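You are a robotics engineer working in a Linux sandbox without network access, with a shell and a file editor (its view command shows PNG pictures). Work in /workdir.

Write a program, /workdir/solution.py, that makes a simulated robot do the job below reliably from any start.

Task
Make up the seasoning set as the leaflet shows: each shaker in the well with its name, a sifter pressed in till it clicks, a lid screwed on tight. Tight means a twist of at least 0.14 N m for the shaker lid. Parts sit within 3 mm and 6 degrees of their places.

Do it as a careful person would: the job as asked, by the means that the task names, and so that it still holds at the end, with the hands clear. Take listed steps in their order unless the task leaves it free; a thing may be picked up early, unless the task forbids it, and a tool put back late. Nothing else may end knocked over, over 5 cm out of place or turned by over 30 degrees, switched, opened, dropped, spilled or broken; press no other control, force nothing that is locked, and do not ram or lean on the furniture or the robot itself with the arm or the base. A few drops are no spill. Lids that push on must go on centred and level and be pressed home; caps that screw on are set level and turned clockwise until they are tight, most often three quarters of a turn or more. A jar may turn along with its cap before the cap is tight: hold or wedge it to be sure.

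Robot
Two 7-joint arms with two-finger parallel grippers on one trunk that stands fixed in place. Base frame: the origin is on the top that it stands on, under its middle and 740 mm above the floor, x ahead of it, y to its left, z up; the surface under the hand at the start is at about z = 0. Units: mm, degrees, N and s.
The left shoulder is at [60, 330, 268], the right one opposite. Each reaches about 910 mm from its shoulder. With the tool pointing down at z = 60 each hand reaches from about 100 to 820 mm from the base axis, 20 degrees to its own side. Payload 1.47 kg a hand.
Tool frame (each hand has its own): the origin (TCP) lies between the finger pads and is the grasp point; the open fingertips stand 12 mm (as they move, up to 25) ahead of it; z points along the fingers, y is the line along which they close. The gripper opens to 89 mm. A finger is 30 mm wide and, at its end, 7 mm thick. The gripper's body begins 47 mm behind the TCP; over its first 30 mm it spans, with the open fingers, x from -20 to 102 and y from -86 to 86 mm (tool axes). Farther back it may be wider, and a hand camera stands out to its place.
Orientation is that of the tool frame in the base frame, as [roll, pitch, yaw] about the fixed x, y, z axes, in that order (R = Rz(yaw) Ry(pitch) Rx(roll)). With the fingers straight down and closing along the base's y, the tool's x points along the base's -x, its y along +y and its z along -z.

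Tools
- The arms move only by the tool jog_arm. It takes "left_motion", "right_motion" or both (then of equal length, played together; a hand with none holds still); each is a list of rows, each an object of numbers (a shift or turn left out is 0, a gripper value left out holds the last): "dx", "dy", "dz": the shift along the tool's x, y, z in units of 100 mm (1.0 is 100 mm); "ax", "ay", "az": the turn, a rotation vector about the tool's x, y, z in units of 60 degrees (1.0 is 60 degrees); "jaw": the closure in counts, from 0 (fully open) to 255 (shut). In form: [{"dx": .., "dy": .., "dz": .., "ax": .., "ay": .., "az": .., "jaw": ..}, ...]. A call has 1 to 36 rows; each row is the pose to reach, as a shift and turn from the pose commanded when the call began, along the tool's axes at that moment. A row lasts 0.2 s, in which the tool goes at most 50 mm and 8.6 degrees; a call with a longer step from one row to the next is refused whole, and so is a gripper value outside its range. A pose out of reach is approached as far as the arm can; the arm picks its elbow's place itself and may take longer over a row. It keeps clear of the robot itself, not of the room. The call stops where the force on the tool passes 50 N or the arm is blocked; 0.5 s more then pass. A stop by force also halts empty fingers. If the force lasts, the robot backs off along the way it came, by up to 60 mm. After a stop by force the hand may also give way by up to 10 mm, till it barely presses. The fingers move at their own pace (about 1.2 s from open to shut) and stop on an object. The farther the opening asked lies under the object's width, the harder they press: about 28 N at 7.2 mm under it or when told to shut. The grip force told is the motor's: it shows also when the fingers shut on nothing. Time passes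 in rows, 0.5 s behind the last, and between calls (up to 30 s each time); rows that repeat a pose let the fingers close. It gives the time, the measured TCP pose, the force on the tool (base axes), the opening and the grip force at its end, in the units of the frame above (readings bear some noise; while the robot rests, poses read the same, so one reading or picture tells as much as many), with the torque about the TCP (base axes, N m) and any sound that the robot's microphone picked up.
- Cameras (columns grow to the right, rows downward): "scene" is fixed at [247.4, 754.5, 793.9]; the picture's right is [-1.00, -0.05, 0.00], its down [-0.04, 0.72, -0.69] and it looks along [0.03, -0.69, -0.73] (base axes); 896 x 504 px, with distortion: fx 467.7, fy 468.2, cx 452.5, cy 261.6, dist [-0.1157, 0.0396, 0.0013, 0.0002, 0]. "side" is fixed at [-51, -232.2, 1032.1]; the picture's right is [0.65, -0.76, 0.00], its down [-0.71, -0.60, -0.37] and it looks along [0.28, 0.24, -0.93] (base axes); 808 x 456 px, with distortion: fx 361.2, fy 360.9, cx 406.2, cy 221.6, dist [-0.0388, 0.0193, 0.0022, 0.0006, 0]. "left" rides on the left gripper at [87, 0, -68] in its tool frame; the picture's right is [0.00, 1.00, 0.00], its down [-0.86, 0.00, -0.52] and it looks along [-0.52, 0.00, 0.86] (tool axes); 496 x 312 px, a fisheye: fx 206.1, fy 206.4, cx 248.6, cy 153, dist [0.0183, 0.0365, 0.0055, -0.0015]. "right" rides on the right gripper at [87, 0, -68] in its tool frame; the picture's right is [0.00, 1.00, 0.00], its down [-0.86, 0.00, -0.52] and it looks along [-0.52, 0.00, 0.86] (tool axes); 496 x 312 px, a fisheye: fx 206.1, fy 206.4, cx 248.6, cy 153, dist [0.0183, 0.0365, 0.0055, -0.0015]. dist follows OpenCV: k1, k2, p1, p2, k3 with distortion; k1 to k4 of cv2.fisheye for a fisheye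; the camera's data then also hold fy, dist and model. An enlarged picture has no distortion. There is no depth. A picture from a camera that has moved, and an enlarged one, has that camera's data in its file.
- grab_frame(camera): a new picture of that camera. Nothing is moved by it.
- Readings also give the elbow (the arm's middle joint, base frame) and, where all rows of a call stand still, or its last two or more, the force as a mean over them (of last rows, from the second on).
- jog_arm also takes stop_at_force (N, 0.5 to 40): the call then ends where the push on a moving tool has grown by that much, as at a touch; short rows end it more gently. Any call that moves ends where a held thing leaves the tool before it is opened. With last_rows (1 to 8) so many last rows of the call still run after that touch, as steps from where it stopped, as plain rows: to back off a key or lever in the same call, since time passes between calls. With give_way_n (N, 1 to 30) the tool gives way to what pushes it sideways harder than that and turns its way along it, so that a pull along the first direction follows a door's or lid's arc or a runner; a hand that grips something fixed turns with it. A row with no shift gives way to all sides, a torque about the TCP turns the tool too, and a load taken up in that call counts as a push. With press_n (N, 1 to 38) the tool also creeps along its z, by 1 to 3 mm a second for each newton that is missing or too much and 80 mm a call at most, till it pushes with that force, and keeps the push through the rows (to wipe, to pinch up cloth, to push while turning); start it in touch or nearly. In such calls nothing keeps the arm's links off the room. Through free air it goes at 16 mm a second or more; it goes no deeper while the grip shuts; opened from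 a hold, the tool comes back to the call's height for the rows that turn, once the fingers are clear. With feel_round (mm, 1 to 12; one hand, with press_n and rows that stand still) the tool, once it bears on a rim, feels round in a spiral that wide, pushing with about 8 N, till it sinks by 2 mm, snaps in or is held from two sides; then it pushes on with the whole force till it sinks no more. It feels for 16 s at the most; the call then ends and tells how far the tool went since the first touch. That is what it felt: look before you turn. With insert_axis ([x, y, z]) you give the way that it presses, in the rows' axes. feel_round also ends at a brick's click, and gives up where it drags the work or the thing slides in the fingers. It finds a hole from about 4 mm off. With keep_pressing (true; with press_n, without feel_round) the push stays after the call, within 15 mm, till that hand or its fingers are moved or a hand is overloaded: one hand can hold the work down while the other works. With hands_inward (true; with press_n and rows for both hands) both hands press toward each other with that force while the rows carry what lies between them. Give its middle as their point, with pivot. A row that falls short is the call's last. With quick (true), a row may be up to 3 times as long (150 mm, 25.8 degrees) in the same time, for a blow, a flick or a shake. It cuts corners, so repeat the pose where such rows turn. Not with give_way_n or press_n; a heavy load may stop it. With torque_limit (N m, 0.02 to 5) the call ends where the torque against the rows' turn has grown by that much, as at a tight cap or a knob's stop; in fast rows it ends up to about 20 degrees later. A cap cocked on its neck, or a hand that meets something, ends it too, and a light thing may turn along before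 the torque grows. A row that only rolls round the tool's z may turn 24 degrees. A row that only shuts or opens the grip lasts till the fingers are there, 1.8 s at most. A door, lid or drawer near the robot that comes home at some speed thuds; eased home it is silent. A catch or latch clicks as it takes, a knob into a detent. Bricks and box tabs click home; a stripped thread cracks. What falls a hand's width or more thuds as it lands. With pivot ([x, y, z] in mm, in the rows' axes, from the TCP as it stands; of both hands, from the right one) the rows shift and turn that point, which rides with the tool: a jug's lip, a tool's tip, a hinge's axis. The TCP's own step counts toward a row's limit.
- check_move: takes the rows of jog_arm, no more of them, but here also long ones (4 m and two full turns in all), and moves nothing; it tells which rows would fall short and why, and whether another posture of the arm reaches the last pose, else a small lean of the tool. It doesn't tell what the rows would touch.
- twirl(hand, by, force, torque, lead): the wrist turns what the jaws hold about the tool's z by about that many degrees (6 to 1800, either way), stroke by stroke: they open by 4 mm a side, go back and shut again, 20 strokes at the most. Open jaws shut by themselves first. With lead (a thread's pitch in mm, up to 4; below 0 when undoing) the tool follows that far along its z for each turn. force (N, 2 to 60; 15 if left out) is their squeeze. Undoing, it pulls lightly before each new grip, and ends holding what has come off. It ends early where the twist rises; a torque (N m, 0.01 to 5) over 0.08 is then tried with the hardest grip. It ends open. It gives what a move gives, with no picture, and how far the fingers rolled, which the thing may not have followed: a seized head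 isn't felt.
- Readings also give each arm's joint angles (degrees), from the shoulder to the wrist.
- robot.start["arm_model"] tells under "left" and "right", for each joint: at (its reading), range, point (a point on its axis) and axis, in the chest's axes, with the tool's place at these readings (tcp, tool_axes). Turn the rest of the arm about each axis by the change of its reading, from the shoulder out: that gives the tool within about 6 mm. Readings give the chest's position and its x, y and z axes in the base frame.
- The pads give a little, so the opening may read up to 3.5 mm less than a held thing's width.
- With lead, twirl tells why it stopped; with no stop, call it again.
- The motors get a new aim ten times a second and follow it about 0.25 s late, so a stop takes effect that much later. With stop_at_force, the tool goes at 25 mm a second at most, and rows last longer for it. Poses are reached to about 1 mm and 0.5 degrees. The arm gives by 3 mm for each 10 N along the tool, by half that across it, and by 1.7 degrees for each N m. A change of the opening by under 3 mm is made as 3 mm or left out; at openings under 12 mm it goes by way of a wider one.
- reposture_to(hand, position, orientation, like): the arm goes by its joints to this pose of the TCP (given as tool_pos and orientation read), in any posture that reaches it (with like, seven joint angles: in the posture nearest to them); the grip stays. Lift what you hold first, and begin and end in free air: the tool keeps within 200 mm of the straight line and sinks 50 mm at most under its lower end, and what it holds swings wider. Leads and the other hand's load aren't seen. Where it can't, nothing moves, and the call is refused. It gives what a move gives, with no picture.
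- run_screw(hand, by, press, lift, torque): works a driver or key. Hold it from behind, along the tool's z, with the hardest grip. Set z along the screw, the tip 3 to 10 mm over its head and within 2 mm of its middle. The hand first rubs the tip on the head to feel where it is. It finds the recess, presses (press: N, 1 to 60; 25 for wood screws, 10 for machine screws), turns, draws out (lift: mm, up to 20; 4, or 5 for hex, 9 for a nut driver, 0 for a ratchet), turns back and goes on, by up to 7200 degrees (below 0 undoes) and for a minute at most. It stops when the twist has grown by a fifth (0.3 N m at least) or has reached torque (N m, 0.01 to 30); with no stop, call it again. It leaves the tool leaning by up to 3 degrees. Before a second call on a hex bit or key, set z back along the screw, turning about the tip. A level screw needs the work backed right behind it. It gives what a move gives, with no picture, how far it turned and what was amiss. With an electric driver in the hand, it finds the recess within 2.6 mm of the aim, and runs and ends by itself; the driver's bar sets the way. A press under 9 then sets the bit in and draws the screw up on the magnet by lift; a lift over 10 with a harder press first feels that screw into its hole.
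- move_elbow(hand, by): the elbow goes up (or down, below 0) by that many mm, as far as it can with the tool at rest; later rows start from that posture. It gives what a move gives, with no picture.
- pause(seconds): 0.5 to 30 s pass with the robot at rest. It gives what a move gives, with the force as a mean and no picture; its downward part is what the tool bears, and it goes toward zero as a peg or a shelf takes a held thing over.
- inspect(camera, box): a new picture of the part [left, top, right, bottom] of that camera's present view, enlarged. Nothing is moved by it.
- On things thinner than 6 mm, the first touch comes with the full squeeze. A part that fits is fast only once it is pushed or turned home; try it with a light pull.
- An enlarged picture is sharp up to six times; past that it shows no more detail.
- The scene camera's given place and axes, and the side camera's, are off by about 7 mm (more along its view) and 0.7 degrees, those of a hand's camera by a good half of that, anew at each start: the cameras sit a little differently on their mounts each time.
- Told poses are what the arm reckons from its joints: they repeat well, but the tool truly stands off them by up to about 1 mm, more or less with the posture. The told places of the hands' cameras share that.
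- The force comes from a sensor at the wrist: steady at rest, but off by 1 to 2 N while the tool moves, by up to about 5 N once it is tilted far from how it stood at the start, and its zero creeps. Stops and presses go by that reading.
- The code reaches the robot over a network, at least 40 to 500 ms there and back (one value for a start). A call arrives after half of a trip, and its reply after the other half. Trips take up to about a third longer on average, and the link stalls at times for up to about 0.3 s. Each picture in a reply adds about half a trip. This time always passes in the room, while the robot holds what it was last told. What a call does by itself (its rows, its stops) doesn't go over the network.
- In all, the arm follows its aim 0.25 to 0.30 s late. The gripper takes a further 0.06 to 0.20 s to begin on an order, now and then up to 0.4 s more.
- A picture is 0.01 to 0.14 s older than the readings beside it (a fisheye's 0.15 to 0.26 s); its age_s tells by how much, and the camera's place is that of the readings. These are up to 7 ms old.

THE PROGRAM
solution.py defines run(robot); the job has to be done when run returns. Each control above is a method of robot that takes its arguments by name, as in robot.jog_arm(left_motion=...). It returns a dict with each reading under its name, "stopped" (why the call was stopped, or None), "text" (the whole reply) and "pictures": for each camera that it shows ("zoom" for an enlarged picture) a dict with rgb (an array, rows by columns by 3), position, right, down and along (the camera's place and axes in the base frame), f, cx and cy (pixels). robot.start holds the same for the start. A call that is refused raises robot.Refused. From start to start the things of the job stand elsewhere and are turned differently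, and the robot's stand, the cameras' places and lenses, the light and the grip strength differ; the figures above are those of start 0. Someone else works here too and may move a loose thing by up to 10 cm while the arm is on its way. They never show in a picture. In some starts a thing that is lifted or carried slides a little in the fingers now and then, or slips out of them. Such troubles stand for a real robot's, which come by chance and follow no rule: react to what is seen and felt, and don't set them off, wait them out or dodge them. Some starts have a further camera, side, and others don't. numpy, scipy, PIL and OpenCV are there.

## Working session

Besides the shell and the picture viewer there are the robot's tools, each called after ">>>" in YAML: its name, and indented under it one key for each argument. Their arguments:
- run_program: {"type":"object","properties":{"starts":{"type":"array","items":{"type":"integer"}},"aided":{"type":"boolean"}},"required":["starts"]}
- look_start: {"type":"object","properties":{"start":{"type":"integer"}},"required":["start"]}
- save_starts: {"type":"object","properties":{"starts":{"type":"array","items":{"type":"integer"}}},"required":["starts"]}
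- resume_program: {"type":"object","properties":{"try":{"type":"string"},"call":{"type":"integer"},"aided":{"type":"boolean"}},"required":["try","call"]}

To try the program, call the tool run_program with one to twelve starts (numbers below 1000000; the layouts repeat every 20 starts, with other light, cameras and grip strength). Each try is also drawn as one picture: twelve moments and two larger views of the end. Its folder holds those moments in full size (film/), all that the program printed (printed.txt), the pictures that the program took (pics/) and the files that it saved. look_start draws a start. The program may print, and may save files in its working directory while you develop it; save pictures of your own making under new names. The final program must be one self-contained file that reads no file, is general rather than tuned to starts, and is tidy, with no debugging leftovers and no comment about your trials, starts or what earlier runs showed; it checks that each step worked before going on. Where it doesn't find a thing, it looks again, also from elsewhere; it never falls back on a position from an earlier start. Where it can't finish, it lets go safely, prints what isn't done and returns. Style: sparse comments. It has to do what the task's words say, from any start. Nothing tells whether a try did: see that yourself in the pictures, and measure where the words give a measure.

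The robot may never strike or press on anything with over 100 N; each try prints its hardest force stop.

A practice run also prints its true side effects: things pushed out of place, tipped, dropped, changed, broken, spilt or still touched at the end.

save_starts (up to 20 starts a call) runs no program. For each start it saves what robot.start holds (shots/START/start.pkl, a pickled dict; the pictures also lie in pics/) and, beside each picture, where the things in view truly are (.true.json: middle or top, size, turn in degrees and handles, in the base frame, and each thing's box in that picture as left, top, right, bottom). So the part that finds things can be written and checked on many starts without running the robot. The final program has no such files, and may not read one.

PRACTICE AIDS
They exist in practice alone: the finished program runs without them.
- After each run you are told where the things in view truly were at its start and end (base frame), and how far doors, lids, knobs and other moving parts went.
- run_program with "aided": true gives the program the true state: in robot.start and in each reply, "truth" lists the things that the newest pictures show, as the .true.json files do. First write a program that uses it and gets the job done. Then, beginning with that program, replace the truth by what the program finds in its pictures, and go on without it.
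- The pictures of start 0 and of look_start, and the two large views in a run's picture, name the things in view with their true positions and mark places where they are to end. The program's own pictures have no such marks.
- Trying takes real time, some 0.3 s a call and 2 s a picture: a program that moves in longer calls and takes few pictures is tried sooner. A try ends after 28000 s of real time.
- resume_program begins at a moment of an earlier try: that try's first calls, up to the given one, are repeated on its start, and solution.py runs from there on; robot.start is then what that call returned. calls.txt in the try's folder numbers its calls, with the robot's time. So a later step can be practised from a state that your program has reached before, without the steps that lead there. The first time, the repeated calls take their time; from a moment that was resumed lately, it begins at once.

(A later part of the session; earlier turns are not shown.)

```bash
cd /workdir/dev && cat p4_find.py p5_plan.py
```

```text
# ---------------------------------------------------------------- finding things

LIKELY, SURE = 0.45, 0.6  # the scores from which a part seen from afar is worth a look, or is taken to be there


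def turns_of(*steps):
    """Turns for pairs of a tilt and the step between the directions to which a thing leans."""
    return np.array([yawed(a) @ rv([0, tilt, 0]) for tilt, step in steps for a in np.arange(0, 360 if tilt else 90, step)])


def floor_under(places, supports):
    """The height of what lies under each place."""
    floor = np.zeros(places.shape[:-1])
    for thing in supports:
        inside = box_distance((places - thing.p[:2]) @ thing.R[:2, :2], thing.half[:2]) < -4
        floor = np.maximum(floor, inside * (thing.p[2] + thing.half[2]))
    return floor


def rest_heights(kind, places, turns, supports):
    """For each turn and place, how high a thing's middle is when it lies there."""
    outlines = Thing(kind, (0, 0, 0)).outline(step=18) @ turns.transpose(0, 2, 1)
    supports = [t for t in supports if t.distance(np.c_[places, np.full(len(places), t.p[2])]).min() < 40]
    return np.array([(floor_under(places[:, None] + points[:, :2], supports) - points[:, 2]).max(1) for points in outlines])


def peaks(borders, views, places, turns, heights, blur, count, apart):
    """The best poses, some way apart, out of all places and turns."""
    heights = np.broadcast_to(heights, (len(turns), len(places)))
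    score = np.stack([agreement(borders, views, np.c_[places, z], np.tile(R, (len(places), 1, 1)), blur)
                      for R, z in zip(turns, heights)], 1)
    best, found = score.max(1), []
    while len(found) < count and best.max() > -np.inf:
        k = best.argmax()
        turn = score[k].argmax()
        found.append((at_height(places[k], heights[turn, k]), turns[turn]))
        best[np.linalg.norm(places - places[k], axis=1) < apart] = -np.inf
    return found


def grid(low, high, step):
    return np.stack(np.meshgrid(*(np.arange(a, b + step / 2, step) for a, b in zip(low, high))), -1).reshape(-1, 2).astype(float)


def find_large(kind, views, low, high):
    """The block, a board or the leaflet, somewhere between two corners."""
    lean = rv([-LEAFLET_LEAN * (kind == 'leaflet'), 0, 0])
    yaws = np.arange(0, 90, 7.5) if 'board' in kind else np.arange(-135, -44, 5)
    turns, height = rz(np.radians(yaws)) @ lean, SIZE[kind][2] / 2 * lean[2, 2]
    borders = BORDERS[kind][::len(BORDERS[kind]) // 40]
    tries = [search(Thing(kind, p, R), views, (8, 8, 0, 0, 0, 3), (12, 8, 6, 4, 3), count=120)
             for p, R in peaks(borders, views, grid(low, high, 14), turns, height, 12, 3, 30)]
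    return fit(max(tries, key=lambda t: t.score), views, (6, 6, 0, 0, 0, 3), (4, 3))


def settle_shaker(shaker, views):
    shaker = search(shaker, views, (4, 4, 4, 9, 9, 9), (5, 4, 3.5, 3, 2.5), BORDERS['shaker'][::2], 150)
    shaker = search(shaker, views, (1.5, 1.5, 1.5, 4, 4, 4), (2.5, 2, 1.5, 1.5), count=120)
    shaker = fit(shaker, views, (2, 2, 2, 4, 4, 4))
    shaker.score += shaker.match
    return shaker


def liveliest(views, places, share):
    """The places around which the pictures look least like plain wood."""
    ball = 20 * unit(lattice((-1, -1, -1), (1, 1, 1), 1)) + np.c_[places, np.full(len(places), 40)][:, None]
    spread = np.array([sample(view.tinted, view.project(ball), 2 * view.scale(ball.mean((0, 1))))[..., 1].std(1) for view in views])
    mean = np.nansum(spread, 0) / (np.isfinite(spread).sum(0) + 0.3)
    return places[mean >= np.quantile(mean, 1 - share)]


def distinct(things, least, apart):
    kept = []
    for thing in sorted(things, key=lambda t: -t.score):
        if thing.score > least and all(np.linalg.norm(thing.p - other.p) > apart for other in kept):
            kept.append(thing)
    return kept


def find_shakers(views, places, count, supports):
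    turns = turns_of((0, 18), (25, 60), (50, 40), (72, 30), (90, 20), (180, 30))
    broad = BORDERS['shaker'][BORDERS['shaker']['room'] > 2][::2]
    places = liveliest(views, places, min(500 / len(places), 1))
    starts = peaks(broad, views, places, turns, rest_heights('shaker', places, turns, supports), 5, count, 16)
    return distinct([settle_shaker(Thing('shaker', p, R), views) for p, R in starts], LIKELY, 40)


def lettering(view, thing, middle, right, up, width, height):
    """The dark print in a field on a thing, cut to its extent; None where the field is not in sight."""
    u, v = np.meshgrid(np.linspace(-0.5, 0.5, 160), np.linspace(0.5, -0.5, 48))
    points = thing.place(middle + u[..., None] * width * np.array(right) + v[..., None] * height * np.array(up))
    if not view.sees(points).all():
        return None
    light = sample(view.tinted, view.project(points), 0.7)[..., 0]
    return cut(cv2.morphologyEx(light, cv2.MORPH_BLACKHAT, np.ones((23, 13))))


def cut(ink):
    ink = np.clip(ink / (np.percentile(ink, 95) + 1e-6), 0, 1)
    rows = np.flatnonzero(np.percentile(ink, 85, 1) > 0.45)
    if len(rows) < 5:
        return np.zeros(64 * 12)
    ink = ink[rows[0]:rows[-1] + 1].astype(np.float32)
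    columns = np.flatnonzero(ink.max(0) > 0.35)
    ink = cv2.resize(ink[:, columns[0]:columns[-1] + 1], (64, 12), interpolation=cv2.INTER_AREA)
    ink = cv2.GaussianBlur(ink, (0, 0), 0.9).ravel()
    return unit(ink - ink.mean())


def written(word):
    letters = [cv2.putText(np.zeros((90, 70), np.uint8), letter, (10, 70), cv2.FONT_HERSHEY_SIMPLEX, 2, 255, 8)
               for letter in word.upper()]
    return cut(np.hstack([np.pad(letter[:, letter.any(0)], ((0, 0), (3, 3))) for letter in letters]))


WORDS = np.array([written(word) for word in SPICES])


def read_label(shaker, views):
    """How like each spice's name the labels in sight are."""
    total, weight = np.zeros(len(SPICES)), 1e-6
    for view, turn in itertools.product(views, rz(np.arange(4) * np.pi / 2)):
        side = shaker.moved(shaker.p, shaker.R @ turn)
        shown = unit(view.position - side.place([21, 0, 4])) @ side.R[:, 0]
        inks = [lettering(view, side, (21.2, y, 4.15 + z), (0, 1, 0), UP, 30.5, 9.5)
                for y in (0, -1, 1) for z in (0, -1, 1, -2, 2) if shown > 0.25]
        readings = [WORDS @ ink for ink in inks if ink is not None]
        if readings:
            total, weight = total + shown ** 2 * max(readings, key=max), weight + shown ** 2
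    return total / weight


def read_wells(block, views):
    """The number of the well for each spice."""
    inks = [[lettering(view, block, (x, -30, 15), (1, 0, 0), (0, 1, 0), 66, 22) for view in views] for x in WELL_X]
    likeness = [sum((WORDS @ ink for ink in well if ink is not None), np.zeros(len(SPICES))) for well in inks]
    return {SPICES[spice]: int(well) for well, spice in zip(*linear_sum_assignment(likeness, maximize=True))}


DISC = circle(0, 0, 0, 18.5, GREY, 7, 20)


CAP_TURNS = {'sifter': [turns_of((0, 90), (25, 45), (55, 30)), turns_of((125, 30), (155, 45), (180, 360))],
             'lid': [turns_of((0, 90), (25, 45), (50, 30)), turns_of((90, 15)), turns_of((130, 30), (155, 45), (180, 360))]}


def spun(sifter, views):
    """A sifter, turned so that its holes lie on those in the pictures."""
    R = sifter.R @ rz(np.radians(np.arange(0, 60, 3.0)))
    return sifter.moved(sifter.p, R[agreement(BORDERS['sifter'], views, np.tile(sifter.p, (len(R), 1)), R, 1.8).argmax()])


def settle_cap(cap, views):
    broad = BORDERS[cap.kind][BORDERS[cap.kind]['room'] >= 2]
    cap = search(cap, views, (2, 2, 3, 8, 8, 8), (3, 2.5, 2, 1.5, 1.2), broad, 150)
    cap = search(spun(cap, views) if cap.kind == 'sifter' else cap, views, (1, 1, 1, 3, 3, 3), (1.8, 1.2, 0.8), count=120)
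    cap = fit(cap, views, (3, 3, 3, 8, 8, 8), (1.5, 1))
    cap.score = 2 * cap.score / len(views) + cap.match
    return cap


def right_way_up(lid, views):
    """A lid's two ends have the same outline, but its top is smooth and its inside fluted."""
    shown = [unit(view.position - lid.p) @ lid.R[:, 2] * view.inside(view.project(lid.p)) for view in views]
    view, shown = max(zip(views, shown), key=lambda pair: abs(pair[1]))
    rings = np.multiply.outer((11, 13, 15, 16.5), rz(np.arange(90) * np.pi / 45)[:, :, 0]) + np.sign(shown) * lid.half[2] * UP
    light = sample(view.tinted, view.project(lid.place(rings)), 0.5 * view.scale(lid.p))[..., 0]
    smooth = np.abs(light - np.roll(light, 2, 1)).mean() < 0.033
    if abs(shown) < 0.3 or smooth == (shown > 0):
        return lid
    other = lid.moved(lid.p, lid.R @ FLIP)
    other.score = lid.score
    return fit(other, views, (3, 3, 3, 8, 8, 8), (1.5, 1))


def find_cap(views, places, supports, solids):
    """The likeliest lid or sifter at one of some places, whichever way up it lies."""
    found = []
    for kind, families in CAP_TURNS.items():
        broad = BORDERS[kind][BORDERS[kind]['room'] >= 2]
        for turns in families:
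            starts = peaks(broad, views, places, turns, rest_heights(kind, places, turns, supports), 2.5, 2, 6)
            found += [settle_cap(Thing(kind, p, R), views) for p, R in starts]
    for cap in found:
        cap.score -= max(abs(gap(cap.outline(step=10), supports + solids + [TABLE])) - 4, 0) / 15
    return max(found, key=lambda cap: cap.score)


def find_caps(views, places, count, supports, solids):
    heights, found = floor_under(places, supports) + np.array([[11], [21]]), []
    for top, _ in peaks(DISC, views, places, [np.eye(3)] * 2, heights, 6, count, 25):
        top = search(Thing('lid', top), views, (3, 3, 4, 0, 0, 0), (6, 4, 3), DISC, 100).p
        showing = [view for view in views if view.sees(top + DISC['at'], supports + solids).mean() > 0.6]
        found += [find_cap(showing, grid(top[:2] - 9, top[:2] + 9, 3), supports, solids)] if showing else []
    return distinct(found, LIKELY, 25)


def laid_flat(thing, views):
    """A thing that nearly stands on one of its ends is made to."""
    if (7 if thing.kind == 'lid' else 4) < thing.tilt < 173:
        return thing
    flat = thing.moved(thing.p, yawed(thing.yaw) @ (FLIP if thing.tilt > 90 else np.eye(3)))
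    for floor in (0, BOARD_TOP, SIZE['block'][2]):
        if abs(thing.p[2] - thing.half[2] - floor) < 5:
            flat.p[2] = floor + thing.half[2]
    return fit(flat, views, (2, 2, 0.3, 0, 0, 2), (1.5, 1))


def see_level(thing, view, reach):
    """Fits a thing whose height and tilt are known."""
    borders, holes = CLOSE_BORDERS[thing.kind], thing.kind == 'sifter'
    places = thing.p[:2] + grid((-reach, -reach), (reach, reach), 0.8 if holes else 0.4)
    turns = thing.R @ rz(np.radians(np.arange(0, 60 if holes else 1, 6)))
    starts = peaks(SIFTER_HOLES if holes else borders, [view], places, turns, thing.p[2], 1.2 if holes else 0.5, 4, 1.5)
    return max((fit(thing.moved(*start), [view], (2, 2, 0, 0, 0, 4 * holes), (1, 0.6, 0.5, 0.4), borders=borders) for start in starts),
               key=lambda t: t.match)


def see_held(held, view, axes):
    """Where a thing sits between the fingers, in which it may have slid or swung; axes are the tool's."""
    borders, spread = CLOSE_BORDERS[held.kind], np.array([3, 1.2, 3, 0.3, 6, 0])
    spin = np.array([0, 0, 0, 0, 0, 3 if held.kind == 'sifter' else 0.3])
    starts = [see_level(held, view, 5)] if held.kind in ROUND else []
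    for shift in (0, 4.5, -4.5):
        near = search(held.moved(held.p + shift * axes[:, 0]), [view], spread, (3, 3, 2.5, 2, 1.5), borders[borders['room'] >= 2], 250, axes)
        near = spun(near, [view]) if held.kind == 'sifter' else near
        near = search(near, [view], spread / 3 + spin, (1.8, 1.5, 1, 0.7, 0.5), borders, 200, axes)
        far = near.place([0, 0, near.half[2]]) - near.half[0] * axes[:, 0]
        for turn in rv(np.outer(np.linspace(-6, 6, 9 if held.kind == 'lid' else 3), axes[:, 1])):
            starts.append(near.moved(far + turn @ (near.p - far), turn @ near.R))
    return max((fit(start, [view], 2 * spread + spin + 0.3, (1, 0.6, 0.5, 0.4), borders=borders, axes=axes) for start in starts),
               key=lambda t: t.match)
# ---------------------------------------------------------------- choosing poses

Grasp = namedtuple('Grasp', 'arm load width opening final')
Rest = namedtuple('Rest', 'released tilt fall')

# Where the pads meet a thing: its width there, height over its middle, offset along the tool's x, depth behind the fingertips.
PLUG_WIDTH = 26.6
STRAIGHT_CONTACT = {'shaker': (42, 10, 0, 12), 'sifter': (34, 3.5, 0, 4), 'lid': (42, 2.5, 0, 7.5)}
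OTHER_CONTACTS = {'shaker': [(42, height, 0, depth) for height in (10, 0) for depth in (12, 7)],
                  'sifter': [(34, 3.5, x, 3.3) for x in (0, 8, -8)] + [(PLUG_WIDTH, -2, x, 2) for x in (0, 13.5, -13.5)],
                  'lid': [(42, height, x, 6) for height in (3, -3) for x in (0, 8, -8)]}
APPROACH, LIFT, STEEPEST = 65.0, 45.0, 61.0

# The tilts at which a thing can lie, with how far off them and how high it may be let go, and the cost of going on from there.
LEEWAY = {'shaker': {0: 3, 90: 15}, 'sifter': {0: 81, 180: 20}, 'lid': {0: 25, 90: 10, 180: 20}}
FALL = {'shaker': 0.5, 'sifter': 14, 'lid': 3}
REGRASP = {0: 18, 90: 65, 180: 115}


def post(x, y, radius, low, high):
    return Thing('post', (x, y, (low + high) / 2), size=(2 * radius, 2 * radius, high - low))


def cheapest(options, more):
    """Yields (cost, option) by rising cost; options come with a first cost, and more adds the rest when needed."""
    heap = [(cost, k, False, option) for k, (cost, option) in enumerate(options)]
    heapq.heapify(heap)
    while heap and heap[0][0] < np.inf:
        cost, k, whole, option = heapq.heappop(heap)
        if whole:
            yield cost, option
        else:
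            heapq.heappush(heap, (cost + more(*option), k, True, option))


def squeeze(room, least, ample):
    """The cost of passing near something."""
    return np.inf if room < least else 8 * max((ample - room) / (ample - least), 0) ** 2


def holding(thing, load):
    """The tool's pose when it holds a thing that way."""
    R = thing.R @ load.R.T
    return thing.p - R @ load.p, R


def slant(R):
    return np.degrees(np.arccos(np.clip(-R[2, 2], -1, 1)))


def rests(load, width):
    """Ways to let go of a held thing on the table, each with its cost."""
    def lowest(points):
        return (points @ turns[:, 2].T).min(0)

    pitches = np.arange(-60, 68, 2.5)
    turns = facing(0, pitches)
    bottom = lowest(load.outline(step=7))
    fall = np.maximum(bottom - np.minimum(lowest(HAND_BODY) - 6, lowest(hand_points(width)) - 0.5), 0)
    tilts = np.degrees(np.arccos(np.clip(turns[:, 2] @ load.R[:, 2], -1, 1)))
    for tilt, leeway in LEEWAY[load.kind].items():
        off = np.abs(tilts - tilt)
        cost = np.where((off <= leeway) & (fall <= FALL[load.kind]), off / 3 + fall + (pitches / 30) ** 2, np.inf)
        k = cost.argmin()
        if cost[k] < np.inf:
            height = turns[k, 2] @ load.p - bottom[k] + fall[k]
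            yield REGRASP[tilt] + cost[k], Rest(load.moved(height * UP, turns[k] @ load.R), tilt, fall[k])


def toppled(rest):
    """The thing, once it has come to lie."""
    thing = rest.released
    lean = lean_of(thing.R[:, 2])
    lying = thing.moved(thing.p, rv(rest.tilt * unit(lean) - lean) @ thing.R)
    lying.p[2] += thing.outline()[:, 2].min() - rest.fall - lying.outline()[:, 2].min()
    return lying


@functools.cache
def loads(kind):
    """The ways to hold a thing: the cost of what has to follow, its pose in the tool's frame, and its width there."""
    def between_pads(R, width, height, aside, depth):
        return Thing(kind, (aside, 0, tip_reach(width) - depth) - height * R[:, 2], R), width

    others = [between_pads(ry(np.radians(swing)) @ FLIP, *contact)
              for swing in (*range(-170, 181, 10), -125, 145) for contact in OTHER_CONTACTS[kind]]
    others += [between_pads(rv([90, 0, 0]), SIZE[kind][2], 0, 0, -3)] * (kind == 'lid')
    found = [(0, *between_pads(FLIP, *STRAIGHT_CONTACT[kind]))]
    for load, width in others:
        flange = Thing('post', load.place([0, 0, 3.5]), load.R, (34, 34, 4))
        cost = min((cost for cost, _ in rests(load, width)), default=np.inf)
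        if cost < np.inf and (width != PLUG_WIDTH or gap(hand_points(width), [flange]) > 0.5):
            found.append((cost + 3 + (load.p[2] - tip_reach(width)) / 4 + abs(load.p[0]) / 8, load, width))
    return [(cost, load.moved(load.p, load.R @ yawed(roll)), width)
            for cost, load, width in found for roll in range(0, 360, 15 if kind in ROUND else 90)]


def grasps(thing, around, supports, well, dislike):
    """Ways to take a thing that is bound for a well, the best first; around holds each arm's obstacles."""
    def more(arm, load, width, opening, _):
        p, R = holding(thing, load)
        cost = squeeze(gap(hand_points(width) @ R.T + p, supports), 1.5, 4.5) + squeeze(gap(HAND_BODY @ R.T + p, supports), 4, 12)
        if cost == np.inf:
            return cost
        hand = hand_points(opening) @ R.T
        for point in (p, p - 0.5 * APPROACH * R[:, 2], p - APPROACH * R[:, 2], p + LIFT * UP):
            room = gap(hand + point, around[arm])
            if room < -2:
                return np.inf
            cost += min(squeeze(room, 2.5, 12) / 2, 150 - 10 * room)  # a graze is the last resort
        return cost + max(arm.chain.strain(p, R), arm.chain.strain(p - APPROACH * R[:, 2], R)) + dislike(arm, p, R)

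    options = []
    for arm in around:
        onward = min(arm.chain.strain(well, facing(heading)) for heading in (0, 90, -90))
        for cost, load, width in loads(thing.kind):
            lean = slant(thing.R @ load.R.T)
            if lean < STEEPEST:
                first = (cost or min(onward, REGRASP[0])) + (lean / 25) ** 2
                options += [(first + extra, Grasp(arm, load, width, width + play, not cost)) for play, extra in ((20, 0), (9, 3))]
    return cheapest(options, more)


def viewpoints(arm, target, distance, obstacles, wish):
    """Poses from which the hand's camera looks at a thing; wish rates a heading."""
    def more(p, R):
        cost = arm.chain.strain(p, R)
        if cost < np.inf:
            hidden = np.any([t.hides(points, p + R @ CAMERA_AT) for t in obstacles if t.kind != 'post'], 0)
            cost += squeeze(gap(hand @ R.T + p, obstacles), CLEARANCE + 2, 35) + 20 * hidden.mean()
        return cost

    hand, points, options = hand_points(max(arm.width, AJAR)), target.outline(step=25), []
    points = points[points[:, 2] >= target.p[2]]
    for heading, pitch, further in itertools.product(range(-180, 180, 15), (0, -20, 20), (0, 50, 110)):
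        R = facing(heading, pitch)
        p = target.p - R @ (CAMERA_AT + (distance + further) * CAMERA_AXES[2])
        options.append((wish(heading) + abs(pitch) / 5 + further / 20, (p, R)))
    return cheapest(options, more)


def resting_places(arm, boards, obstacles):
    """Where and how the held thing can be put down: upright if the grip allows it."""
    def more(thing, *_):
        p, R = holding(thing, arm.load)
        ends = (p, p - APPROACH * R[:, 2], p + LIFT * UP)
        cost = squeeze(gap(HAND_BODY @ R.T + p, [TABLE, *boards]), 5, 14)
        cost += sum(squeeze(gap(hand @ R.T + point, obstacles), 12, 30) for point in ends)
        return cost if cost == np.inf else cost + max(arm.chain.strain(point, R) for point in ends)

    hand, spots = hand_points(arm.width + 11), grid((170, -330), (440, 560), 15)
    edge = np.min([box_distance(((spots - b.p[:2]) @ b.R[:2, :2]), b.half[:2]) for b in boards] + [np.full(len(spots), 99)], 0)
    spots = np.c_[spots, floor_under(spots, boards)]
    room = np.min([t.distance(spots + 20 * UP) for t in obstacles], 0)
    cost = np.linalg.norm(spots[:, :2] - arm.p[:2], axis=1) / 80 + (np.clip(90 - room, 0, None) / 15) ** 2
    cost += np.clip(np.abs(np.linalg.norm((spots - arm.chain.shoulder)[:, :2], axis=1) - 430) - 130, 0, None) / 8
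    options = []
    for first, (thing, tilt, fall) in rests(arm.load, arm.width):
        reach = np.abs(thing.outline()[:, :2]).max() + 14 + fall
        fits = np.flatnonzero((np.abs(edge) > reach) & (room > reach + 10))
        options += [(first + cost[k], Rest(thing.moved(spots[k] + thing.p, yawed(yaw) @ thing.R), tilt, fall))
                    for k in fits[np.argsort(cost[fits])[:80:2]] for yaw in range(0, 360, 30)]
    return cheapest(options, more)
```

```bash
cd /workdir/dev && sed -n 1,260p p6_job.py
```

```text
# ---------------------------------------------------------------- the job

KINDS = ('shaker', 'sifter', 'lid')
SEAT = {'shaker': NECK_TOP - 36, 'sifter': SIFTER_TOP - 5.5, 'lid': LID_TOP - 10}  # heights of the middle, when home
ENTRY = {'shaker': 20.0, 'sifter': 7.0, 'lid': 16.0}  # how far over its seat a part first meets what takes it
PROUD = {'shaker': 3.5, 'sifter': 4.0, 'lid': 10.0}  # how far over its seat it may stand when it is let go
REST = {'left': ((330, 560, 300), 30), 'right': ((440, -300, 300), 20)}

# The survey: the camera's place and heading, with the hand high over everything.
STATIONS = {'left': ((300, -30, -90), (460, 130, 0), (330, 130, 0), (300, 230, -90), (460, 430, 0), (300, 620, 90)),
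            'right': ((300, -380, -90), (480, -200, 0), (330, -130, 0), (280, 50, 90))}
HALVES = ((90, 0, 270, 200), (226, 0, 406, 200))
SURVEY_HEIGHT = 295.0
AREAS = {'left': ((90, 110), (540, 680)), 'right': ((0, -440), (520, 170)), 'all': ((0, -440), (580, 700))}
POLE = [post(0, 0, 56, 0, 110), post(0, 0, 30, 110, 1000)]
ROOM = [Thing('wall', (300, -590, 500), size=(2000, 200, 1000)), post(610, -490, 125, 0, 260)]  # the side wall and its corner
FAULTS = (Trouble, ArithmeticError, LookupError, ValueError)


def toward(wanted, latitude=8):
    return lambda heading: abs(wrap(heading - wanted)) / latitude


class Job:
    def __init__(self, robot):
        readings = dict(robot.start)
        self.left, self.right = self.arms = [Arm(robot, side, readings) for side in ('left', 'right')]
        self.fixtures = POLE + ROOM + [post(*arm.chain.shoulder[:2], 66, 0, 340) for arm in self.arms]
        self.unseen = [Thing('unseen', (650, 150, 135), size=(560, 1400, 270)), Thing('unseen', (300, 150, 50), size=(700, 1400, 100))]
        self.block, self.boards, self.wells = None, [], {}
        self.stacks = {spice: [] for spice in SPICES}
        self.loose, self.doubts = [], []  # parts that lie about, and what may be such a part
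        self.lost, self.swept, self.blanks = None, False, []
        self.active = self.left
        self.failures = []  # the tool's poses at which something came to nothing
        self.snags = dict.fromkeys(SPICES, 0)
        self.setbacks = 0

    # ---- what is where

    def other(self, arm):
        return self.left if arm is self.right else self.right

    def seat(self, spice, kind):
        return Thing(kind, self.block.place([WELL_X[self.wells[spice]], WELL_Y, SEAT[kind] - self.block.half[2]]), self.block.R)

    def placed(self):
        return [self.seat(spice, kind) for spice, stack in self.stacks.items() for kind in stack]

    def obstacles(self, arm, but=None):
        other = self.other(arm)
        things = self.fixtures + self.unseen + self.loose
        things += [post(*other.chain.shoulder[:2], 122, 190, 340), post(*REST[other.side][0][:2], 110, 270, 700)]
        things += [] if self.block is None else [self.block, *self.placed()]
        return [t for t in things if t is not but]

    def unknown(self, things):
        """Leaves out the things in whose place something is known to be."""
        known = self.obstacles(self.left)
        return [thing for thing in things if all(t.distance(thing.p) > (8 if t in self.loose else 0) for t in known)]

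    def lose(self, place, *likely):
        self.lost, self.doubts = place, list(likely)

    def waiting(self, kind):
        """The spices that are ready for a part of this kind."""
        return [spice for spice, stack in self.stacks.items() if len(stack) == KINDS.index(kind)]

    # ---- moving and looking

    def park(self, arm):
        place, heading = REST[arm.side]
        if np.linalg.norm(arm.p - place) > 10:
            arm.travel(place, facing(heading), self.obstacles(arm) + self.boards + [TABLE])

    def go(self, arm, p, R, onward=()):
        self.park(self.other(arm))
        self.active = arm
        arm.travel(p, R, self.obstacles(arm) + self.boards + [TABLE], onward)

    def first_reached(self, options, reach):
        """Goes to the first of some options that the arm gets to; neighbours are alike, so ever more are left out."""
        reason = 'there is no pose for it'
        for k, (_, option) in zip(range(56), options):
            try:
                if k in (0, 1, 2, 3, 5, 8, 13, 21, 34, 55):
                    reach(*option)
                    return option
            except Slipped:
                raise
            except Trouble as trouble:
                reason = trouble
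        raise Trouble(reason)

    def look(self, arm, target, distance, margin, wish):
        options = viewpoints(arm, target, distance, self.obstacles(arm, target) + [TABLE], wish)
        self.first_reached(options, lambda p, R: self.go(arm, p, R))
        if arm.load is None and arm.width < AJAR - 12:
            arm.grip(AJAR)
        return arm.picture(target.outline(margin))

    def look_round(self, arm, target, distance, margin):
        """Two pictures of a thing from different sides; after a setback they are taken from new ones."""
        outward = bearing(target.p - arm.chain.shoulder) + (-45, 45, 0, -90, 90)[self.setbacks % 5]
        first = self.look(arm, target, distance, margin, toward(outward, 20))
        before = heading_and_lean(arm.R)[0]
        return [first, self.look(arm, target, distance, margin, lambda h: abs(abs(wrap(h - before)) - 90) / 8)]

    def sweep(self, arm):
        views, shift = [], yawed(137 * self.setbacks)[:, 0] * 30 * bool(self.setbacks)
        for x, y, heading in STATIONS[arm.side]:
            R = facing(heading)
            try:
                self.go(arm, at_height((x, y, 0) + shift - R @ CAMERA_AT, SURVEY_HEIGHT), R)
                views += [arm.zoom(box) for box in HALVES]
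            except Trouble as trouble:
                print('left out a viewpoint:', trouble)
        return views

    def study_block(self, arm):
        """Learns how the hand's camera sits, from pictures of the block."""
        views = [self.look(arm, self.block, 345, 16, toward(heading))
                 for heading in ((90, 0, -90) if arm is self.left else (0, 90, 150))]
        heading = -110 if arm is self.left else 110
        for x in (-85, 85):
            end = Thing('end', self.block.place([x, 0, 15]), self.block.R, (130, 100, 2))
            views.append(self.look(arm, end, 235, 16, toward(heading)))
            heading = heading_and_lean(arm.R)[0]
        self.block = calibrate(arm, views, self.block)
        if self.block.match < 0.5:
            raise Trouble('the block is not seen clearly')
        return views

    def find_layout(self):
        """Finds the block and learns how the cameras sit; gives the pictures of each arm's side."""
        left = self.sweep(self.left)
        self.block = find_large('block', left, (130, -50), (450, 320))
        if self.block.match < 0.1:
            raise Trouble('the block is not found')
        self.wells = read_wells(self.block, self.study_block(self.left))
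        right = self.sweep(self.right)
        self.study_block(self.right)
        return left, right

    def survey(self):
        left, right = self.find_layout()
        leaflet = find_large('leaflet', left, (380, -100), (720, 420))
        if leaflet.match < 0.15:
            raise Trouble('the leaflet is not found')
        behind = yawed(leaflet.yaw)
        self.unseen = [leaflet, Thing('wall', leaflet.p + behind @ (0, 200, 0), behind, (2000, 200, 2000))]
        boards = [find_large('shaker board', left, (130, 230), (470, 620)), find_large('lid board', right, (130, -370), (470, 0))]
        self.boards = [board for board in boards if board.match > 0.2]
        found = self.detect('shaker', left, AREAS['left'], 10) + self.detect('lid', right, AREAS['right'], 14)
        for kind in KINDS:
            self.loose += [t for t in found if t.kind == kind and t.score > SURE][:len(SPICES)]
        self.doubts = self.unknown(found)

    def detect(self, kind, views, area, count):
        """Shakers, or caps of both kinds, that are not yet known of; the likeliest first."""
        supports, solids = self.boards + [self.block], self.fixtures + self.placed() + self.loose
        places = grid(*area, 8 if kind == 'shaker' else 6)
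        spots = np.c_[places, floor_under(places, supports) + 10]
        places = places[np.min([t.distance(spots) for t in self.obstacles(self.left)], 0) > 6]
        found = find_shakers(views, places, count, supports) if kind == 'shaker' else find_caps(views, places, count, supports, solids)
        for thing in found:
            thing.score -= 0.2 * sum(np.linalg.norm(thing.p - blank) < 25 for blank in self.blanks)
        return self.unknown(sorted(found, key=lambda thing: -thing.score))

    def nearest_arm(self, point):
        return min(self.arms, key=lambda arm: abs(np.linalg.norm((point - arm.chain.shoulder)[:2]) - 430))

    def seek(self, kind):
        """Looks for a part round the place where it was lost, or else everywhere."""
        around, self.lost = self.lost, None
        self.swept = around is None
        if around is not None:
            area = Thing('area', at_height(around, 20), size=(260, 260, 2))
            views = self.look_round(self.nearest_arm(area.p), area, 340, 20)
            self.doubts = self.detect(kind, views, (area.p[:2] - 175, area.p[:2] + 175), 14)[:3]
        else:
            views = self.sweep(self.left) + self.sweep(self.right)
            self.doubts = self.detect(kind, views, AREAS['all'], 30)[:4] + [self.on_seat(spice, kind) for spice in self.waiting(kind)]

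    def examine(self, arm, part):
        """Finds a part's pose exactly, and reads a shaker's name."""
        self.doubts = [t for t in self.doubts if t is not part]
        views = self.look_round(arm, part, 215, 20)
        if part in self.loose:
            self.loose.remove(part)
            self.lose(part.p)
        supports, solids = self.boards + [self.block], self.placed() + self.loose
        if part.name == 'seat':
            supports, solids = [post(*part.p[:2], 60, -10, part.p[2] - part.half[2])], []
        if part.kind == 'shaker':
            found = find_shakers(views, grid(part.p[:2] - 16, part.p[:2] + 16, 8), 3, supports)
            found = distinct(found + [settle_shaker(Thing('shaker', part.p, part.R), views)], 0.55, 40)
        elif part.name == 'seat' and (level := see_level(part, views[0], 6)).match > 0.6:
            found = [Thing(part.kind, level.p, level.R)]
        else:
            found = [find_cap(views, grid(part.p[:2] - 18, part.p[:2] + 18, 3), supports, solids + self.fixtures)]
            found = [right_way_up(t, views) if t.kind == 'lid' else t for t in found if t.score > 0.7]
        found = [fit(t, views, (2, 2, 2, 4, 4, 4), (1.5, 1), solids) for t in found[:1]]
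        if not found or found[0].match < 0.4 or any(t.distance(found[0].p) < 0 for t in self.placed() if t.kind == found[0].kind):
            self.blanks.append(part.p)
            raise Trouble(f'the {part.kind} is not where it was thought to be')
        thing = laid_flat(found[0], views)
        self.loose = [t for t in self.loose if t.distance(thing.p) > 0] + [thing]
        if thing.kind == 'shaker':
            likeness = read_label(thing, views)
            spice = SPICES[likeness.argmax()]
            if np.ptp(np.sort(likeness)[-2:]) < 0.15 or self.stacks[spice]:
                self.failures.append((part.p, np.eye(3)))
                raise Trouble('a shaker\'s label is not readable')
            thing.name = spice
        return thing

    # ---- taking and putting down

    def destination(self, thing):
        if thing.name in SPICES:
            return thing.name
        return min(self.waiting(thing.kind), key=lambda spice: self.snags[spice] // 4)

    def disfavour(self, p, R):
        return sum((4 + 8 * (np.linalg.norm(rotvec(R.T @ tried)) < 25)) * (np.linalg.norm(p - place) < 30)
                   for place, tried in self.failures)

    def grasps(self, thing):
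        well = at_height(self.seat(self.destination(thing), thing.kind).p, 100)
        return grasps(thing, {arm: self.obstacles(arm, thing) for arm in self.arms}, self.boards + [TABLE], well,
                      lambda arm, p, R: 1.5 * (arm is not self.active) + self.disfavour(p, R))

    def fetch(self, kind, part, arm):
        """Has a close look at a part and takes it."""
        def reach(arm, load, width, opening, _):
            p, R = holding(part, load)
            self.go(arm, p - APPROACH * R[:, 2], R, [(p, R)])
            arm.grip(opening)

        part = self.examine(arm, part)
        if part.kind != kind:
            raise Trouble(f'what might have been a {kind} is a {part.kind}')
        grasp = self.first_reached(self.grasps(part), reach)
        arm = grasp.arm
        view = arm.picture(part.outline(10))
        seen = search(part, [view], (1.5, 1.5, 0, 0, 0, 0), (3, 2, 1.5), count=100)
        self.loose.remove(part)
        seen = fit(seen, [view], (2, 2, 0.3, 0, 0, 0), (1.5, 1), self.loose)
        self.lose(part.p, part)
        if seen.match < (0.4 if kind in ROUND else 0.3):
            self.failures.append(holding(part, grasp.load))
            raise Trouble(f'the {part.name} has been moved')
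        for spice in self.waiting('sifter') * (kind == 'sifter'):
            if np.abs(seen.p - self.seat(spice, kind).p).max() < 4:
                arm.heard = ''
                return self.press_sifter(arm, spice, self.seat(spice, kind).moved(at_height(seen.p, SEAT[kind])), True)
        self.take(seen, grasp)
        self.lose(None)
        arm.glide(arm.p + LIFT * UP)
```

```bash
cd /workdir/dev && sed -n 260,520p p6_job.py; cat dbg.py x_stress.py
```

```text
        arm.glide(arm.p + LIFT * UP)

    def take(self, part, grasp):
        arm, (p, R) = grasp.arm, holding(part, grasp.load)
        touched = arm.feel(p - 6 * R[:, 2], 6, 5) or arm.settle(p - 5 * R[:, 2], R, 0.8) or arm.feel(p, 4)
        if np.linalg.norm(arm.p - p) < 4.5:
            if touched:
                arm.glide(arm.p - 2.5 * R[:, 2])
            arm.grip(0)
            if -4 < arm.width - grasp.width < (2.5 if grasp.final else 9):
                arm.load = part.moved((part.p - arm.p) @ arm.R * (1, 0, 1), grasp.load.R)
                arm.gripped, arm.faults = arm.width, 0 if grasp.final else 9
                return
            arm.grip(grasp.opening)
        self.failures.append((p, R))
        arm.glide(p - APPROACH * R[:, 2])
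        raise Trouble(f'the fingers did not get round the {part.name}')

    def put_down(self, arm):
        """Sets the held part on a free place, from where it can be taken in a better way."""
        def promising(rest):
            return next(self.grasps(toppled(rest)), (np.inf,))[0] < REGRASP[rest.tilt]

        def reach(thing, *_):
            p, R = holding(thing, arm.load)
            self.go(arm, p + LIFT * UP, R, [(p, R), (p - APPROACH * R[:, 2], R)])

        choice, anywhere = itertools.tee(resting_places(arm, self.boards, self.obstacles(arm)))
        choice = (place for place in itertools.islice(choice, 80) if promising(place[1]))
        rest = self.first_reached(itertools.chain(choice, anywhere), reach)
        p, R = holding(rest.released, arm.load)
        if not arm.feel(p + 8 * UP, 4, 5):
            arm.feel(p - 12 * UP * (rest.fall == 0), 2.5, 1.5)
        rest.released.p[:2] = arm.held.p[:2]
        arm.release()
        self.loose.append(toppled(rest))
        arm.glide(arm.p - APPROACH * R[:, 2])

    # ---- fitting the parts

    def gauge_load(self, arm):
        """Sees how the held part sits in the fingers."""
        held = see_held(arm.held, arm.picture(arm.held.outline(8)), arm.R)
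        if held.match > 0.4:
            arm.load = held.moved((held.p - arm.p) @ arm.R, arm.R.T @ held.R)
        if held.match < 0.4 or slant(arm.load.R) > (12 if held.kind == 'shaker' else 7):
            arm.faults = 9
            raise Trouble(f'the {held.name} does not sit well in the fingers')

    def gauge_seat(self, arm, spice, kind):
        """Sees where a part has to go."""
        seat = self.seat(spice, kind)
        if kind == 'shaker':
            view = arm.picture(seat.place(lattice((-100, -62, -16), (100, 38, -16), 50)))
            seen = search(self.block, [view], (2, 2, 0, 0, 0, 1), (5, 4, 3, 2), count=100)
            seen = fit(seen, [view], (3, 3, 1.5, 0.3, 0.3, 2), (2, 1.2, 0.8), [arm.held] + self.placed())
            seat = Thing(kind, seen.place([WELL_X[self.wells[spice]], WELL_Y, 15]) + UP * (SEAT[kind] - 30), yawed(seen.yaw))
        else:
            mark = Thing('neck', at_height(seat.p, NECK_TOP)) if kind == 'sifter' else self.seat(spice, 'sifter')
            seen = see_level(mark, arm.picture(mark.outline(12)), 8)
            seat.p += seen.p - mark.p
        if seen.match < 0.4:
            self.find_block(arm)
            raise Trouble(f'the place for the {spice} {kind} was not where it had been')
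        seat.p[2] = SEAT[kind]
        if kind == 'shaker':
            self.block = self.block.moved(at_height(seen.p, self.block.p[2]), yawed(seen.yaw))
        return seat

    def find_block(self, arm):
        area = Thing('area', self.block.p + 90 * UP, self.block.R, (400, 250, 2))
        views = self.look_round(arm, area, 330, 0)
        block = find_large('block', views, self.block.p[:2] - 120, self.block.p[:2] + 120)
        if block.match > 0.3:
            self.block = block

    def insert(self, arm):
        """Lowers the held part into its well, or into or over its shaker's neck, and lets go of it."""
        kind, spice = arm.load.kind, self.destination(arm.load)
        seat, obstacles = self.seat(spice, kind), self.obstacles(arm)

        def poses(turn):
            p, R = holding(seat.moved(seat.p, yawed(turn) @ seat.R), arm.load)
            return [(p + (ENTRY[kind] + 25) * UP - 50 * R[:, 0], R), (p + (ENTRY[kind] + 8) * UP, R), (p + 6 * UP, R)]

        def more(turn):
            (beside, R), _, (home, _) = run = poses(turn)
            cost = max(arm.chain.strain(*pose) for pose in run) + 6 * abs(R[:, 0] @ seat.R[:, 0]) ** 2
            cost += squeeze(gap(arm.shape() @ R.T + beside, obstacles), CLEARANCE, 22)
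            cost += squeeze(gap(HAND_BODY @ R.T + home, obstacles), 8, 25) + self.disfavour(home, R) / 4
            if kind == 'lid' and cost < np.inf:
                cost += max(arm.chain.roll(arm.chain.easiest(home, R)) - 40, 0) / 4
            return cost

        def reach(turn):
            beside, *onward = poses(turn)
            self.go(arm, *beside, onward)

        arm.faults += 1
        self.snags[spice] += 1
        self.first_reached(cheapest([(0, (turn,)) for turn in range(0, 360, 15 if kind in ROUND else 90)], more), reach)
        self.gauge_load(arm)
        seat, held = self.gauge_seat(arm, spice, kind), arm.held
        level = rv(-lean_of(held.R[:, 2])) @ held.R
        seat.R = level if kind in ROUND else yawed(held.yaw + wrap(seat.yaw - held.yaw, 90))
        p, R = holding(seat, arm.load)
        p += 1.2 * yawed(137 * self.setbacks)[:, 0] * (arm.faults > 2)
        entry = p + ENTRY[kind] * UP
        arm.glide(entry + 9 * UP, R)
        arm.feel(entry + 3 * UP, 4)
        arm.settle(entry + 3 * UP, R)
        arm.heard = ''
        arm.feel(p - 3 * UP, 3.5, 1.5)
        if arm.p[2] - p[2] > (2.5 if kind == 'sifter' else PROUD[kind]):
            arm.jog([{}] * 6, press_n=6)
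            if kind == 'shaker' and PROUD[kind] < arm.p[2] - p[2] < ENTRY[kind] - 5:
                arm.feel(at_height(arm.p, p[2] - 3), 3.5, 1.5)
        if arm.p[2] - p[2] > PROUD[kind]:
            self.failures.append((p, R))
            arm.glide(entry + 20 * UP)
            raise Trouble(f'the {held.name} did not go in')
        self.lose(seat.p, self.on_seat(spice, kind))
        arm.release()
        if kind == 'shaker':
            self.done(spice, kind)
            arm.glide(arm.p + APPROACH * UP)
        elif kind == 'sifter':
            self.press_sifter(arm, spice, seat, False)
        else:
            self.screw_lid(arm, spice)

    def on_seat(self, spice, kind):
        """A part as it would lie loosely in its place."""
        seat = self.seat(spice, kind)
        return Thing(kind, seat.p + UP * PROUD[kind] / 2, seat.R, name='seat')

    def done(self, spice, kind):
        self.stacks[spice].append(kind)
        self.snags[spice] = 0
        self.lose(None)

    def press_sifter(self, arm, spice, seat, seen):
        """Presses till the click. One that is seen in its neck and takes the hardest push in silence was home before."""
        top = seat.p + UP * (seat.half[2] + tip_reach(0))
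        R = facing(heading_and_lean(arm.R)[0])
        arm.glide(top + 14 * UP, R)
        arm.grip(0)
        arm.settle(top + 8 * UP, R)
        arm.feel(top - 2 * UP, 4, 1.5)
        for force in (18, 26, 34):
            if not re.search('snap|click', arm.heard):
                arm.jog([{}] * 5, press_n=force)
        home = seen or re.search('snap|click', arm.heard)
        if home:
            self.done(spice, 'sifter')
        arm.glide(top + 30 * UP, R)
        arm.grip(AJAR)
        if not home:
            raise Trouble(f'the {spice} sifter did not click')

    def screw_lid(self, arm, spice):
        """Turns the lid tight. One that binds early or never does is taken off again."""
        rolled = 0.0
        for _ in range(2):
            text = arm.call('twirl', hand=arm.side, by=720, force=20, torque=LID_TORQUE, lead=THREAD_PITCH)['text']
            rolled += sum(map(float, re.findall(r'fingers rolled: (-?[\d.]+)', text)))
            tight = 'rose to the torque' in text
            if tight:
                break
        if tight and rolled > 270:
            self.done(spice, 'lid')
        else:
            arm.call('twirl', hand=arm.side, by=-900, force=30, torque=3 * LID_TORQUE, lead=-THREAD_PITCH)
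            arm.grip(AJAR)
        arm.glide(arm.p + 45 * UP)
        if spice in self.waiting('lid'):
            raise Trouble(f'the {spice} lid did not come tight')

    # ---- the whole

    def advance(self, kind):
        """Does the next piece of work on the parts of one kind."""
        arm = next((arm for arm in self.arms if arm.load is not None), None)
        parts = [t for t in self.loose if t.kind == kind]
        missing = len(parts) < len(self.waiting(kind))
        doubts = [t for t in self.doubts if (t.kind in ROUND) == (kind in ROUND)]
        if arm:
            (self.insert if arm.faults < 4 else self.put_down)(arm)
        elif missing and doubts:
            part = max(doubts, key=lambda t: t.score + 0.3 * (t.kind == kind))
            self.fetch(kind, part, self.nearest_arm(part.p))
        elif missing and (self.lost is not None or not self.swept or not parts):
            self.seek(kind)
        else:
            _, grasp, part = min(((*next(self.grasps(t), (np.inf, None)), t) for t in parts), key=lambda plan: plan[0])
            self.fetch(kind, part, grasp.arm if grasp else self.nearest_arm(part.p))

    def attempt(self, step, *arguments):
        """Runs a step, takes note of what went wrong in it, and tells whether it worked."""
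        try:
            step(*arguments)
            return True
        except FAULTS as trouble:
            print(trouble)
            self.setbacks += 1
            if isinstance(trouble, Slipped):
                part = trouble.part
                seats = [self.on_seat(spice, part.kind) for spice in self.waiting(part.kind)]
                self.lose(part.p, *[t for t in seats if np.linalg.norm((t.p - part.p)[:2]) < 20])
            return False

    def make_up(self):
        if not any(self.attempt(self.survey) for _ in range(3)):
            return
        for kind in KINDS:
            tries = 0
            while self.waiting(kind) and tries < 40:
                before = len(self.waiting(kind))
                self.attempt(self.advance, kind)
                tries = tries + 1 if len(self.waiting(kind)) == before else 0

    def let_go(self, arm):
        """Lowers the held part till it touches something, and leaves it there."""
        arm.feel(at_height(arm.p, 20), 3, 5)
        arm.release()
        arm.glide(arm.p - APPROACH * arm.R[:, 2])

    def finish(self):
        for arm in self.arms:
            for step in (self.put_down, self.let_go):
                if arm.load is not None:
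                    self.attempt(step, arm)
            self.attempt(self.park, arm)
        for spice, stack in self.stacks.items():
            for kind in KINDS[len(stack):]:
                print(f'not done: the {spice} {kind}')


def run(robot):
    job = Job(robot)
    job.make_up()
    job.finish()


# ======== debugging (not part of the program)
import pickle as _pickle, time as _time, traceback as _tb, sys as _sys
np.set_printoptions(precision=1, suppress=True, linewidth=200)
_LOG = []; _T0 = _time.time(); _J = []
_NAMES = {'lid': 'shaker lid'}
def _truth(job, thing):
    th = next((e['truth'] for e in _LOG[::-1] if e['truth']), [])
    c = [t for t in th if t['name'].endswith(_NAMES.get(thing.kind, thing.kind))]
    if not c: return ''
    t = min(c, key=lambda t: np.linalg.norm(t['centre'] - thing.p))
    return ' | truth %s d=%s tilt %s yaw %s' % (t['name'], thing.p - t['centre'], t['tilt'], t['yaw'])
def _say(t): return '%s %s tilt %.1f yaw %.1f s%.2f m%.2f' % (t.name, t.p, t.tilt, t.yaw, t.score, t.match)
_call = Arm.call
def _logged(self, control, **a):
    where = [f.name for f in _tb.extract_stack()[:-1]]
    where = '/'.join(w for w in where[where.index('_main') + 2:] if w not in ('make_up', 'advance', 'first_reached', '<lambda>', 'reach', 'jog', 'line', 'wrapped', '_adv', '_adv1', '_call2', '_fl', 'attempt', '<genexpr>', '_logged', '<listcomp>'))
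    load = None if self.load is None else (self.load.kind, self.load.p.copy(), self.load.R.copy())
    try:
        r = _call(self, control, **a)
    except Trouble as e:
        print('   !!', where, control, str(e.args[0])[:300]); raise
    finally:
        _LOG.append(dict(where=where, control=control, side=self.side, p=self.p, R=self.R, width=self.width, q=self.joints, load=load, mount=self.mount.copy(),
                         t=self.readings['time'], force=self.readings[self.side + '_wrist_force'], stopped=self.readings['stopped'], truth=self.readings.get('truth'), text=self.readings['text'],
                         args=a, picture=self.readings['pictures'].get('zoom') if control == 'inspect' else None))
    extra = [l for l in r['text'].split('\n') if re.match('heard|fingers rolled|strokes|.*leant|.*hardest', l) and 'so far' not in l]
    if (r['stopped'] and 'as much as was asked' not in r['stopped']) or extra: print('   #%d' % len(_LOG), where, control, self.p, 'w', self.width, (r['stopped'] or '')[:150], extra)
    return r
Arm.call = _logged
def _wrap(name, after):
    f = getattr(Job, name)
    def wrapped(self, *a, **k):
        t = _time.process_time(); r = f(self, *a, **k)
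        print('#%d t%.0f cpu%.1f %s:' % (len(_LOG), self.left.readings['time'], _time.process_time() - t, name), after(self, r, *a)); return r
    setattr(Job, name, wrapped)
def _loadsay(arm): return 'load %s lean %s' % (arm.load.p, lean_of(FLIP @ arm.load.R[:, 2])[:2])
_wrap('survey', lambda j, r: '%s %s %s\n  ' % (j.wells, j.left.mount, j.right.mount) + '\n  '.join(_say(t) for t in [j.block] + j.unseen[:1] + j.boards + j.loose) + '\n  doubts ' + '; '.join(_say(t) for t in j.doubts))
_wrap('examine', lambda j, r, arm, part: arm.side + ' ' + _say(r) + _truth(j, r))
_wrap('take', lambda j, r, part, g: '%s p %s head %.0f slant %.0f w %.1f seen m%.2f %s' % (g.arm.side, g.arm.p, heading_and_lean(g.arm.R)[0], slant(g.arm.R), g.arm.width, part.match, _loadsay(g.arm)))
_wrap('put_down', lambda j, r, arm: _say(j.loose[-1]) + ' slant %.0f' % slant(arm.R))
_wrap('seek', lambda j, r, kind: '%s swept %s\n  ' % (kind, j.swept) + '\n  '.join(_say(t) + _truth(j, t) for t in j.doubts))
_wrap('done', lambda j, r, spice, kind: '%s %s' % (spice, kind))
_wrap('gauge_load', lambda j, r, arm: _loadsay(arm) + _truth(j, arm.held))
_wrap('gauge_seat', lambda j, r, arm, spice, kind: '%s %s head %.0f' % (spice, r.p, heading_and_lean(arm.R)[0]))
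_feel = Arm.feel
def _fl(self, p, force, step=2.0):
    r = _feel(self, p, force, step)
    if force == 3.5: print('   felt down to', self.held.p, 'short of goal', self.p - p, 'F', self.readings[self.side + '_wrist_force'], _truth(_J[0], self.held))
    return r
Arm.feel = _fl
_init = Job.__init__
def _ini(self, robot): _J.append(self); _init(self, robot)
Job.__init__ = _ini
_STATES = []
def _plain(t): return None if t is None else (t.kind, t.p.copy(), t.R.copy(), 2 * t.half, t.name)
_advance = Job.advance
def _adv(self, kind):
    _STATES.append(dict(k=len(_LOG), kind=kind, block=_plain(self.block), wells=self.wells, stacks={s: list(v) for s, v in self.stacks.items()}, failures=list(self.failures),
                        setbacks=self.setbacks, **{n: [_plain(t) for t in getattr(self, n)] for n in ('loose', 'boards', 'unseen')},
                        readings={k: v for k, v in self.left.readings.items() if k.startswith(('left', 'right'))}, loads=[_plain(a.load) for a in self.arms], mounts=[a.mount.copy() for a in self.arms]))
    if _time.time() - _T0 > _LIMIT: raise SystemError('real time limit')
    return _advance(self, kind)
_LIMIT = 1500
_print = print
def print(*a, **k):
    _print(*a, **k)
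    if len(a) == 1 and isinstance(a[0], Exception) and not isinstance(a[0], Trouble): _tb.print_exception(a[0], file=_sys.stdout)
Job.advance = _adv
_release = Arm.release
def _rel(self):
    print('   release at', self.held.p, 'F', self.readings[self.side + '_wrist_force']); _release(self)
_main = run
_main.__code__ = _main.__code__.replace(co_name='_main')
def run(robot):
    try: _main(robot)
    except Exception: _tb.print_exc(file=_sys.stdout)
    finally:
        _pickle.dump(dict(log=_LOG, states=_STATES, start=dict(robot.start)), open('log.pkl', 'wb'))
        print('calls', len(_LOG), 'pictures', sum(e['picture'] is not None for e in _LOG), 'real', round(_time.time() - _T0), 'cpu', round(_time.process_time()))


# ======== stress test
_LIMIT = 2400
_S = dict(n=0, flipped=set(), undo=False, mute=False, dropped={})
_loads = loads
_adv0 = Job.advance
def _flip(job, kind):
    global loads
    keep = dict(LEEWAY[kind]), FALL[kind]
    good = [(c, l, w) for c, l, w in _loads(kind) if abs(slant(l.R) - 50) < 1 and w > 30 and (FLIP @ l.R[:, 2])[0] < 0] if False else [(c, l, w) for c, l, w in _loads(kind) if abs(slant(l.R) - 50) < 1 and w > 30 and (facing(0, 60) @ l.R)[2, 2] < 0]
    try:
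        loads = lambda k: good
        _adv0(job, kind)
        loads = _loads
        LEEWAY[kind], FALL[kind] = {180: 65}, 25
        arm = next(a for a in job.arms if a.load is not None)
        job.put_down(arm); print('FLIPPED', kind)
    finally:
        loads = _loads; LEEWAY[kind], FALL[kind] = keep
def _drop(job, arm):
    rng = np.random.default_rng(int(abs(job.block.p[0] * 100)) + _S['n']); _S['n'] += 1
    seat = job.seat(job.destination(arm.load), arm.load.kind)
    for _ in range(40):
        t = rng.uniform(0.3, 0.95); shaker = arm.load.kind == 'shaker'
        p = at_height(arm.p + t * (seat.p - arm.p) + rng.uniform(-15, 15, 3), rng.uniform(105, 120) + 10 * shaker)
        R = facing(heading_and_lean(arm.R)[0] + rng.uniform(-60, 60), 0 if shaker else rng.choice([0, 30, 60]))
        tcp = p - R @ arm.load.p
        if gap(arm.shape() @ R.T + tcp, job.obstacles(arm) + [TABLE]) < 8 or arm.chain.strain(tcp, R) > 6: continue
        try: job.go(arm, tcp, R); break
        except Slipped: raise
        except Trouble as t: print(t)
    print('DROP', arm.load.kind, arm.held.p, arm.held.tilt)
    arm.robot.jog_arm(**{arm.side + '_motion': [{'jaw': 255 * (1 - (arm.width + 4) / OPEN)}]})
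    arm.grip(0)
def _adv1(job, kind):
    arm = next((a for a in job.arms if a.load is not None), None)
    if kind != 'shaker' and kind not in _S['flipped'] and not arm:
        _S['flipped'].add(kind); return _flip(job, kind)
    if arm and arm.faults == 0 and _S['dropped'].get(kind, 0) < _DROPS[kind] and len(job.waiting(kind)) <= _DROPS[kind] + 1 - _S['dropped'].get(kind, 0):
        _S['dropped'][kind] = _S['dropped'].get(kind, 0) + 1; return _drop(job, arm)
    return _adv0(job, kind)
_DROPS = dict(shaker=1, sifter=1, lid=2)
Job.advance = _adv1
_call1 = Arm.call
def _call2(self, control, **a):
    r = _call1(self, control, **a)
    if not _S['mute'] and 'press_n' in a and a['press_n'] > 10:
        self.heard = ''; _S['mute'] = a['press_n'] > 30
    if control == 'twirl': print('TWIRL', a['by'], r['text'][:1500].replace('\n', ' | ') if a['by'] < 0 else '')
    if control == 'twirl' and not _S['undo']:
        _S['undo'] = True; r = dict(r); r['text'] = r['text'].replace('fingers rolled', 'x')
    return r
Arm.call = _call2
```

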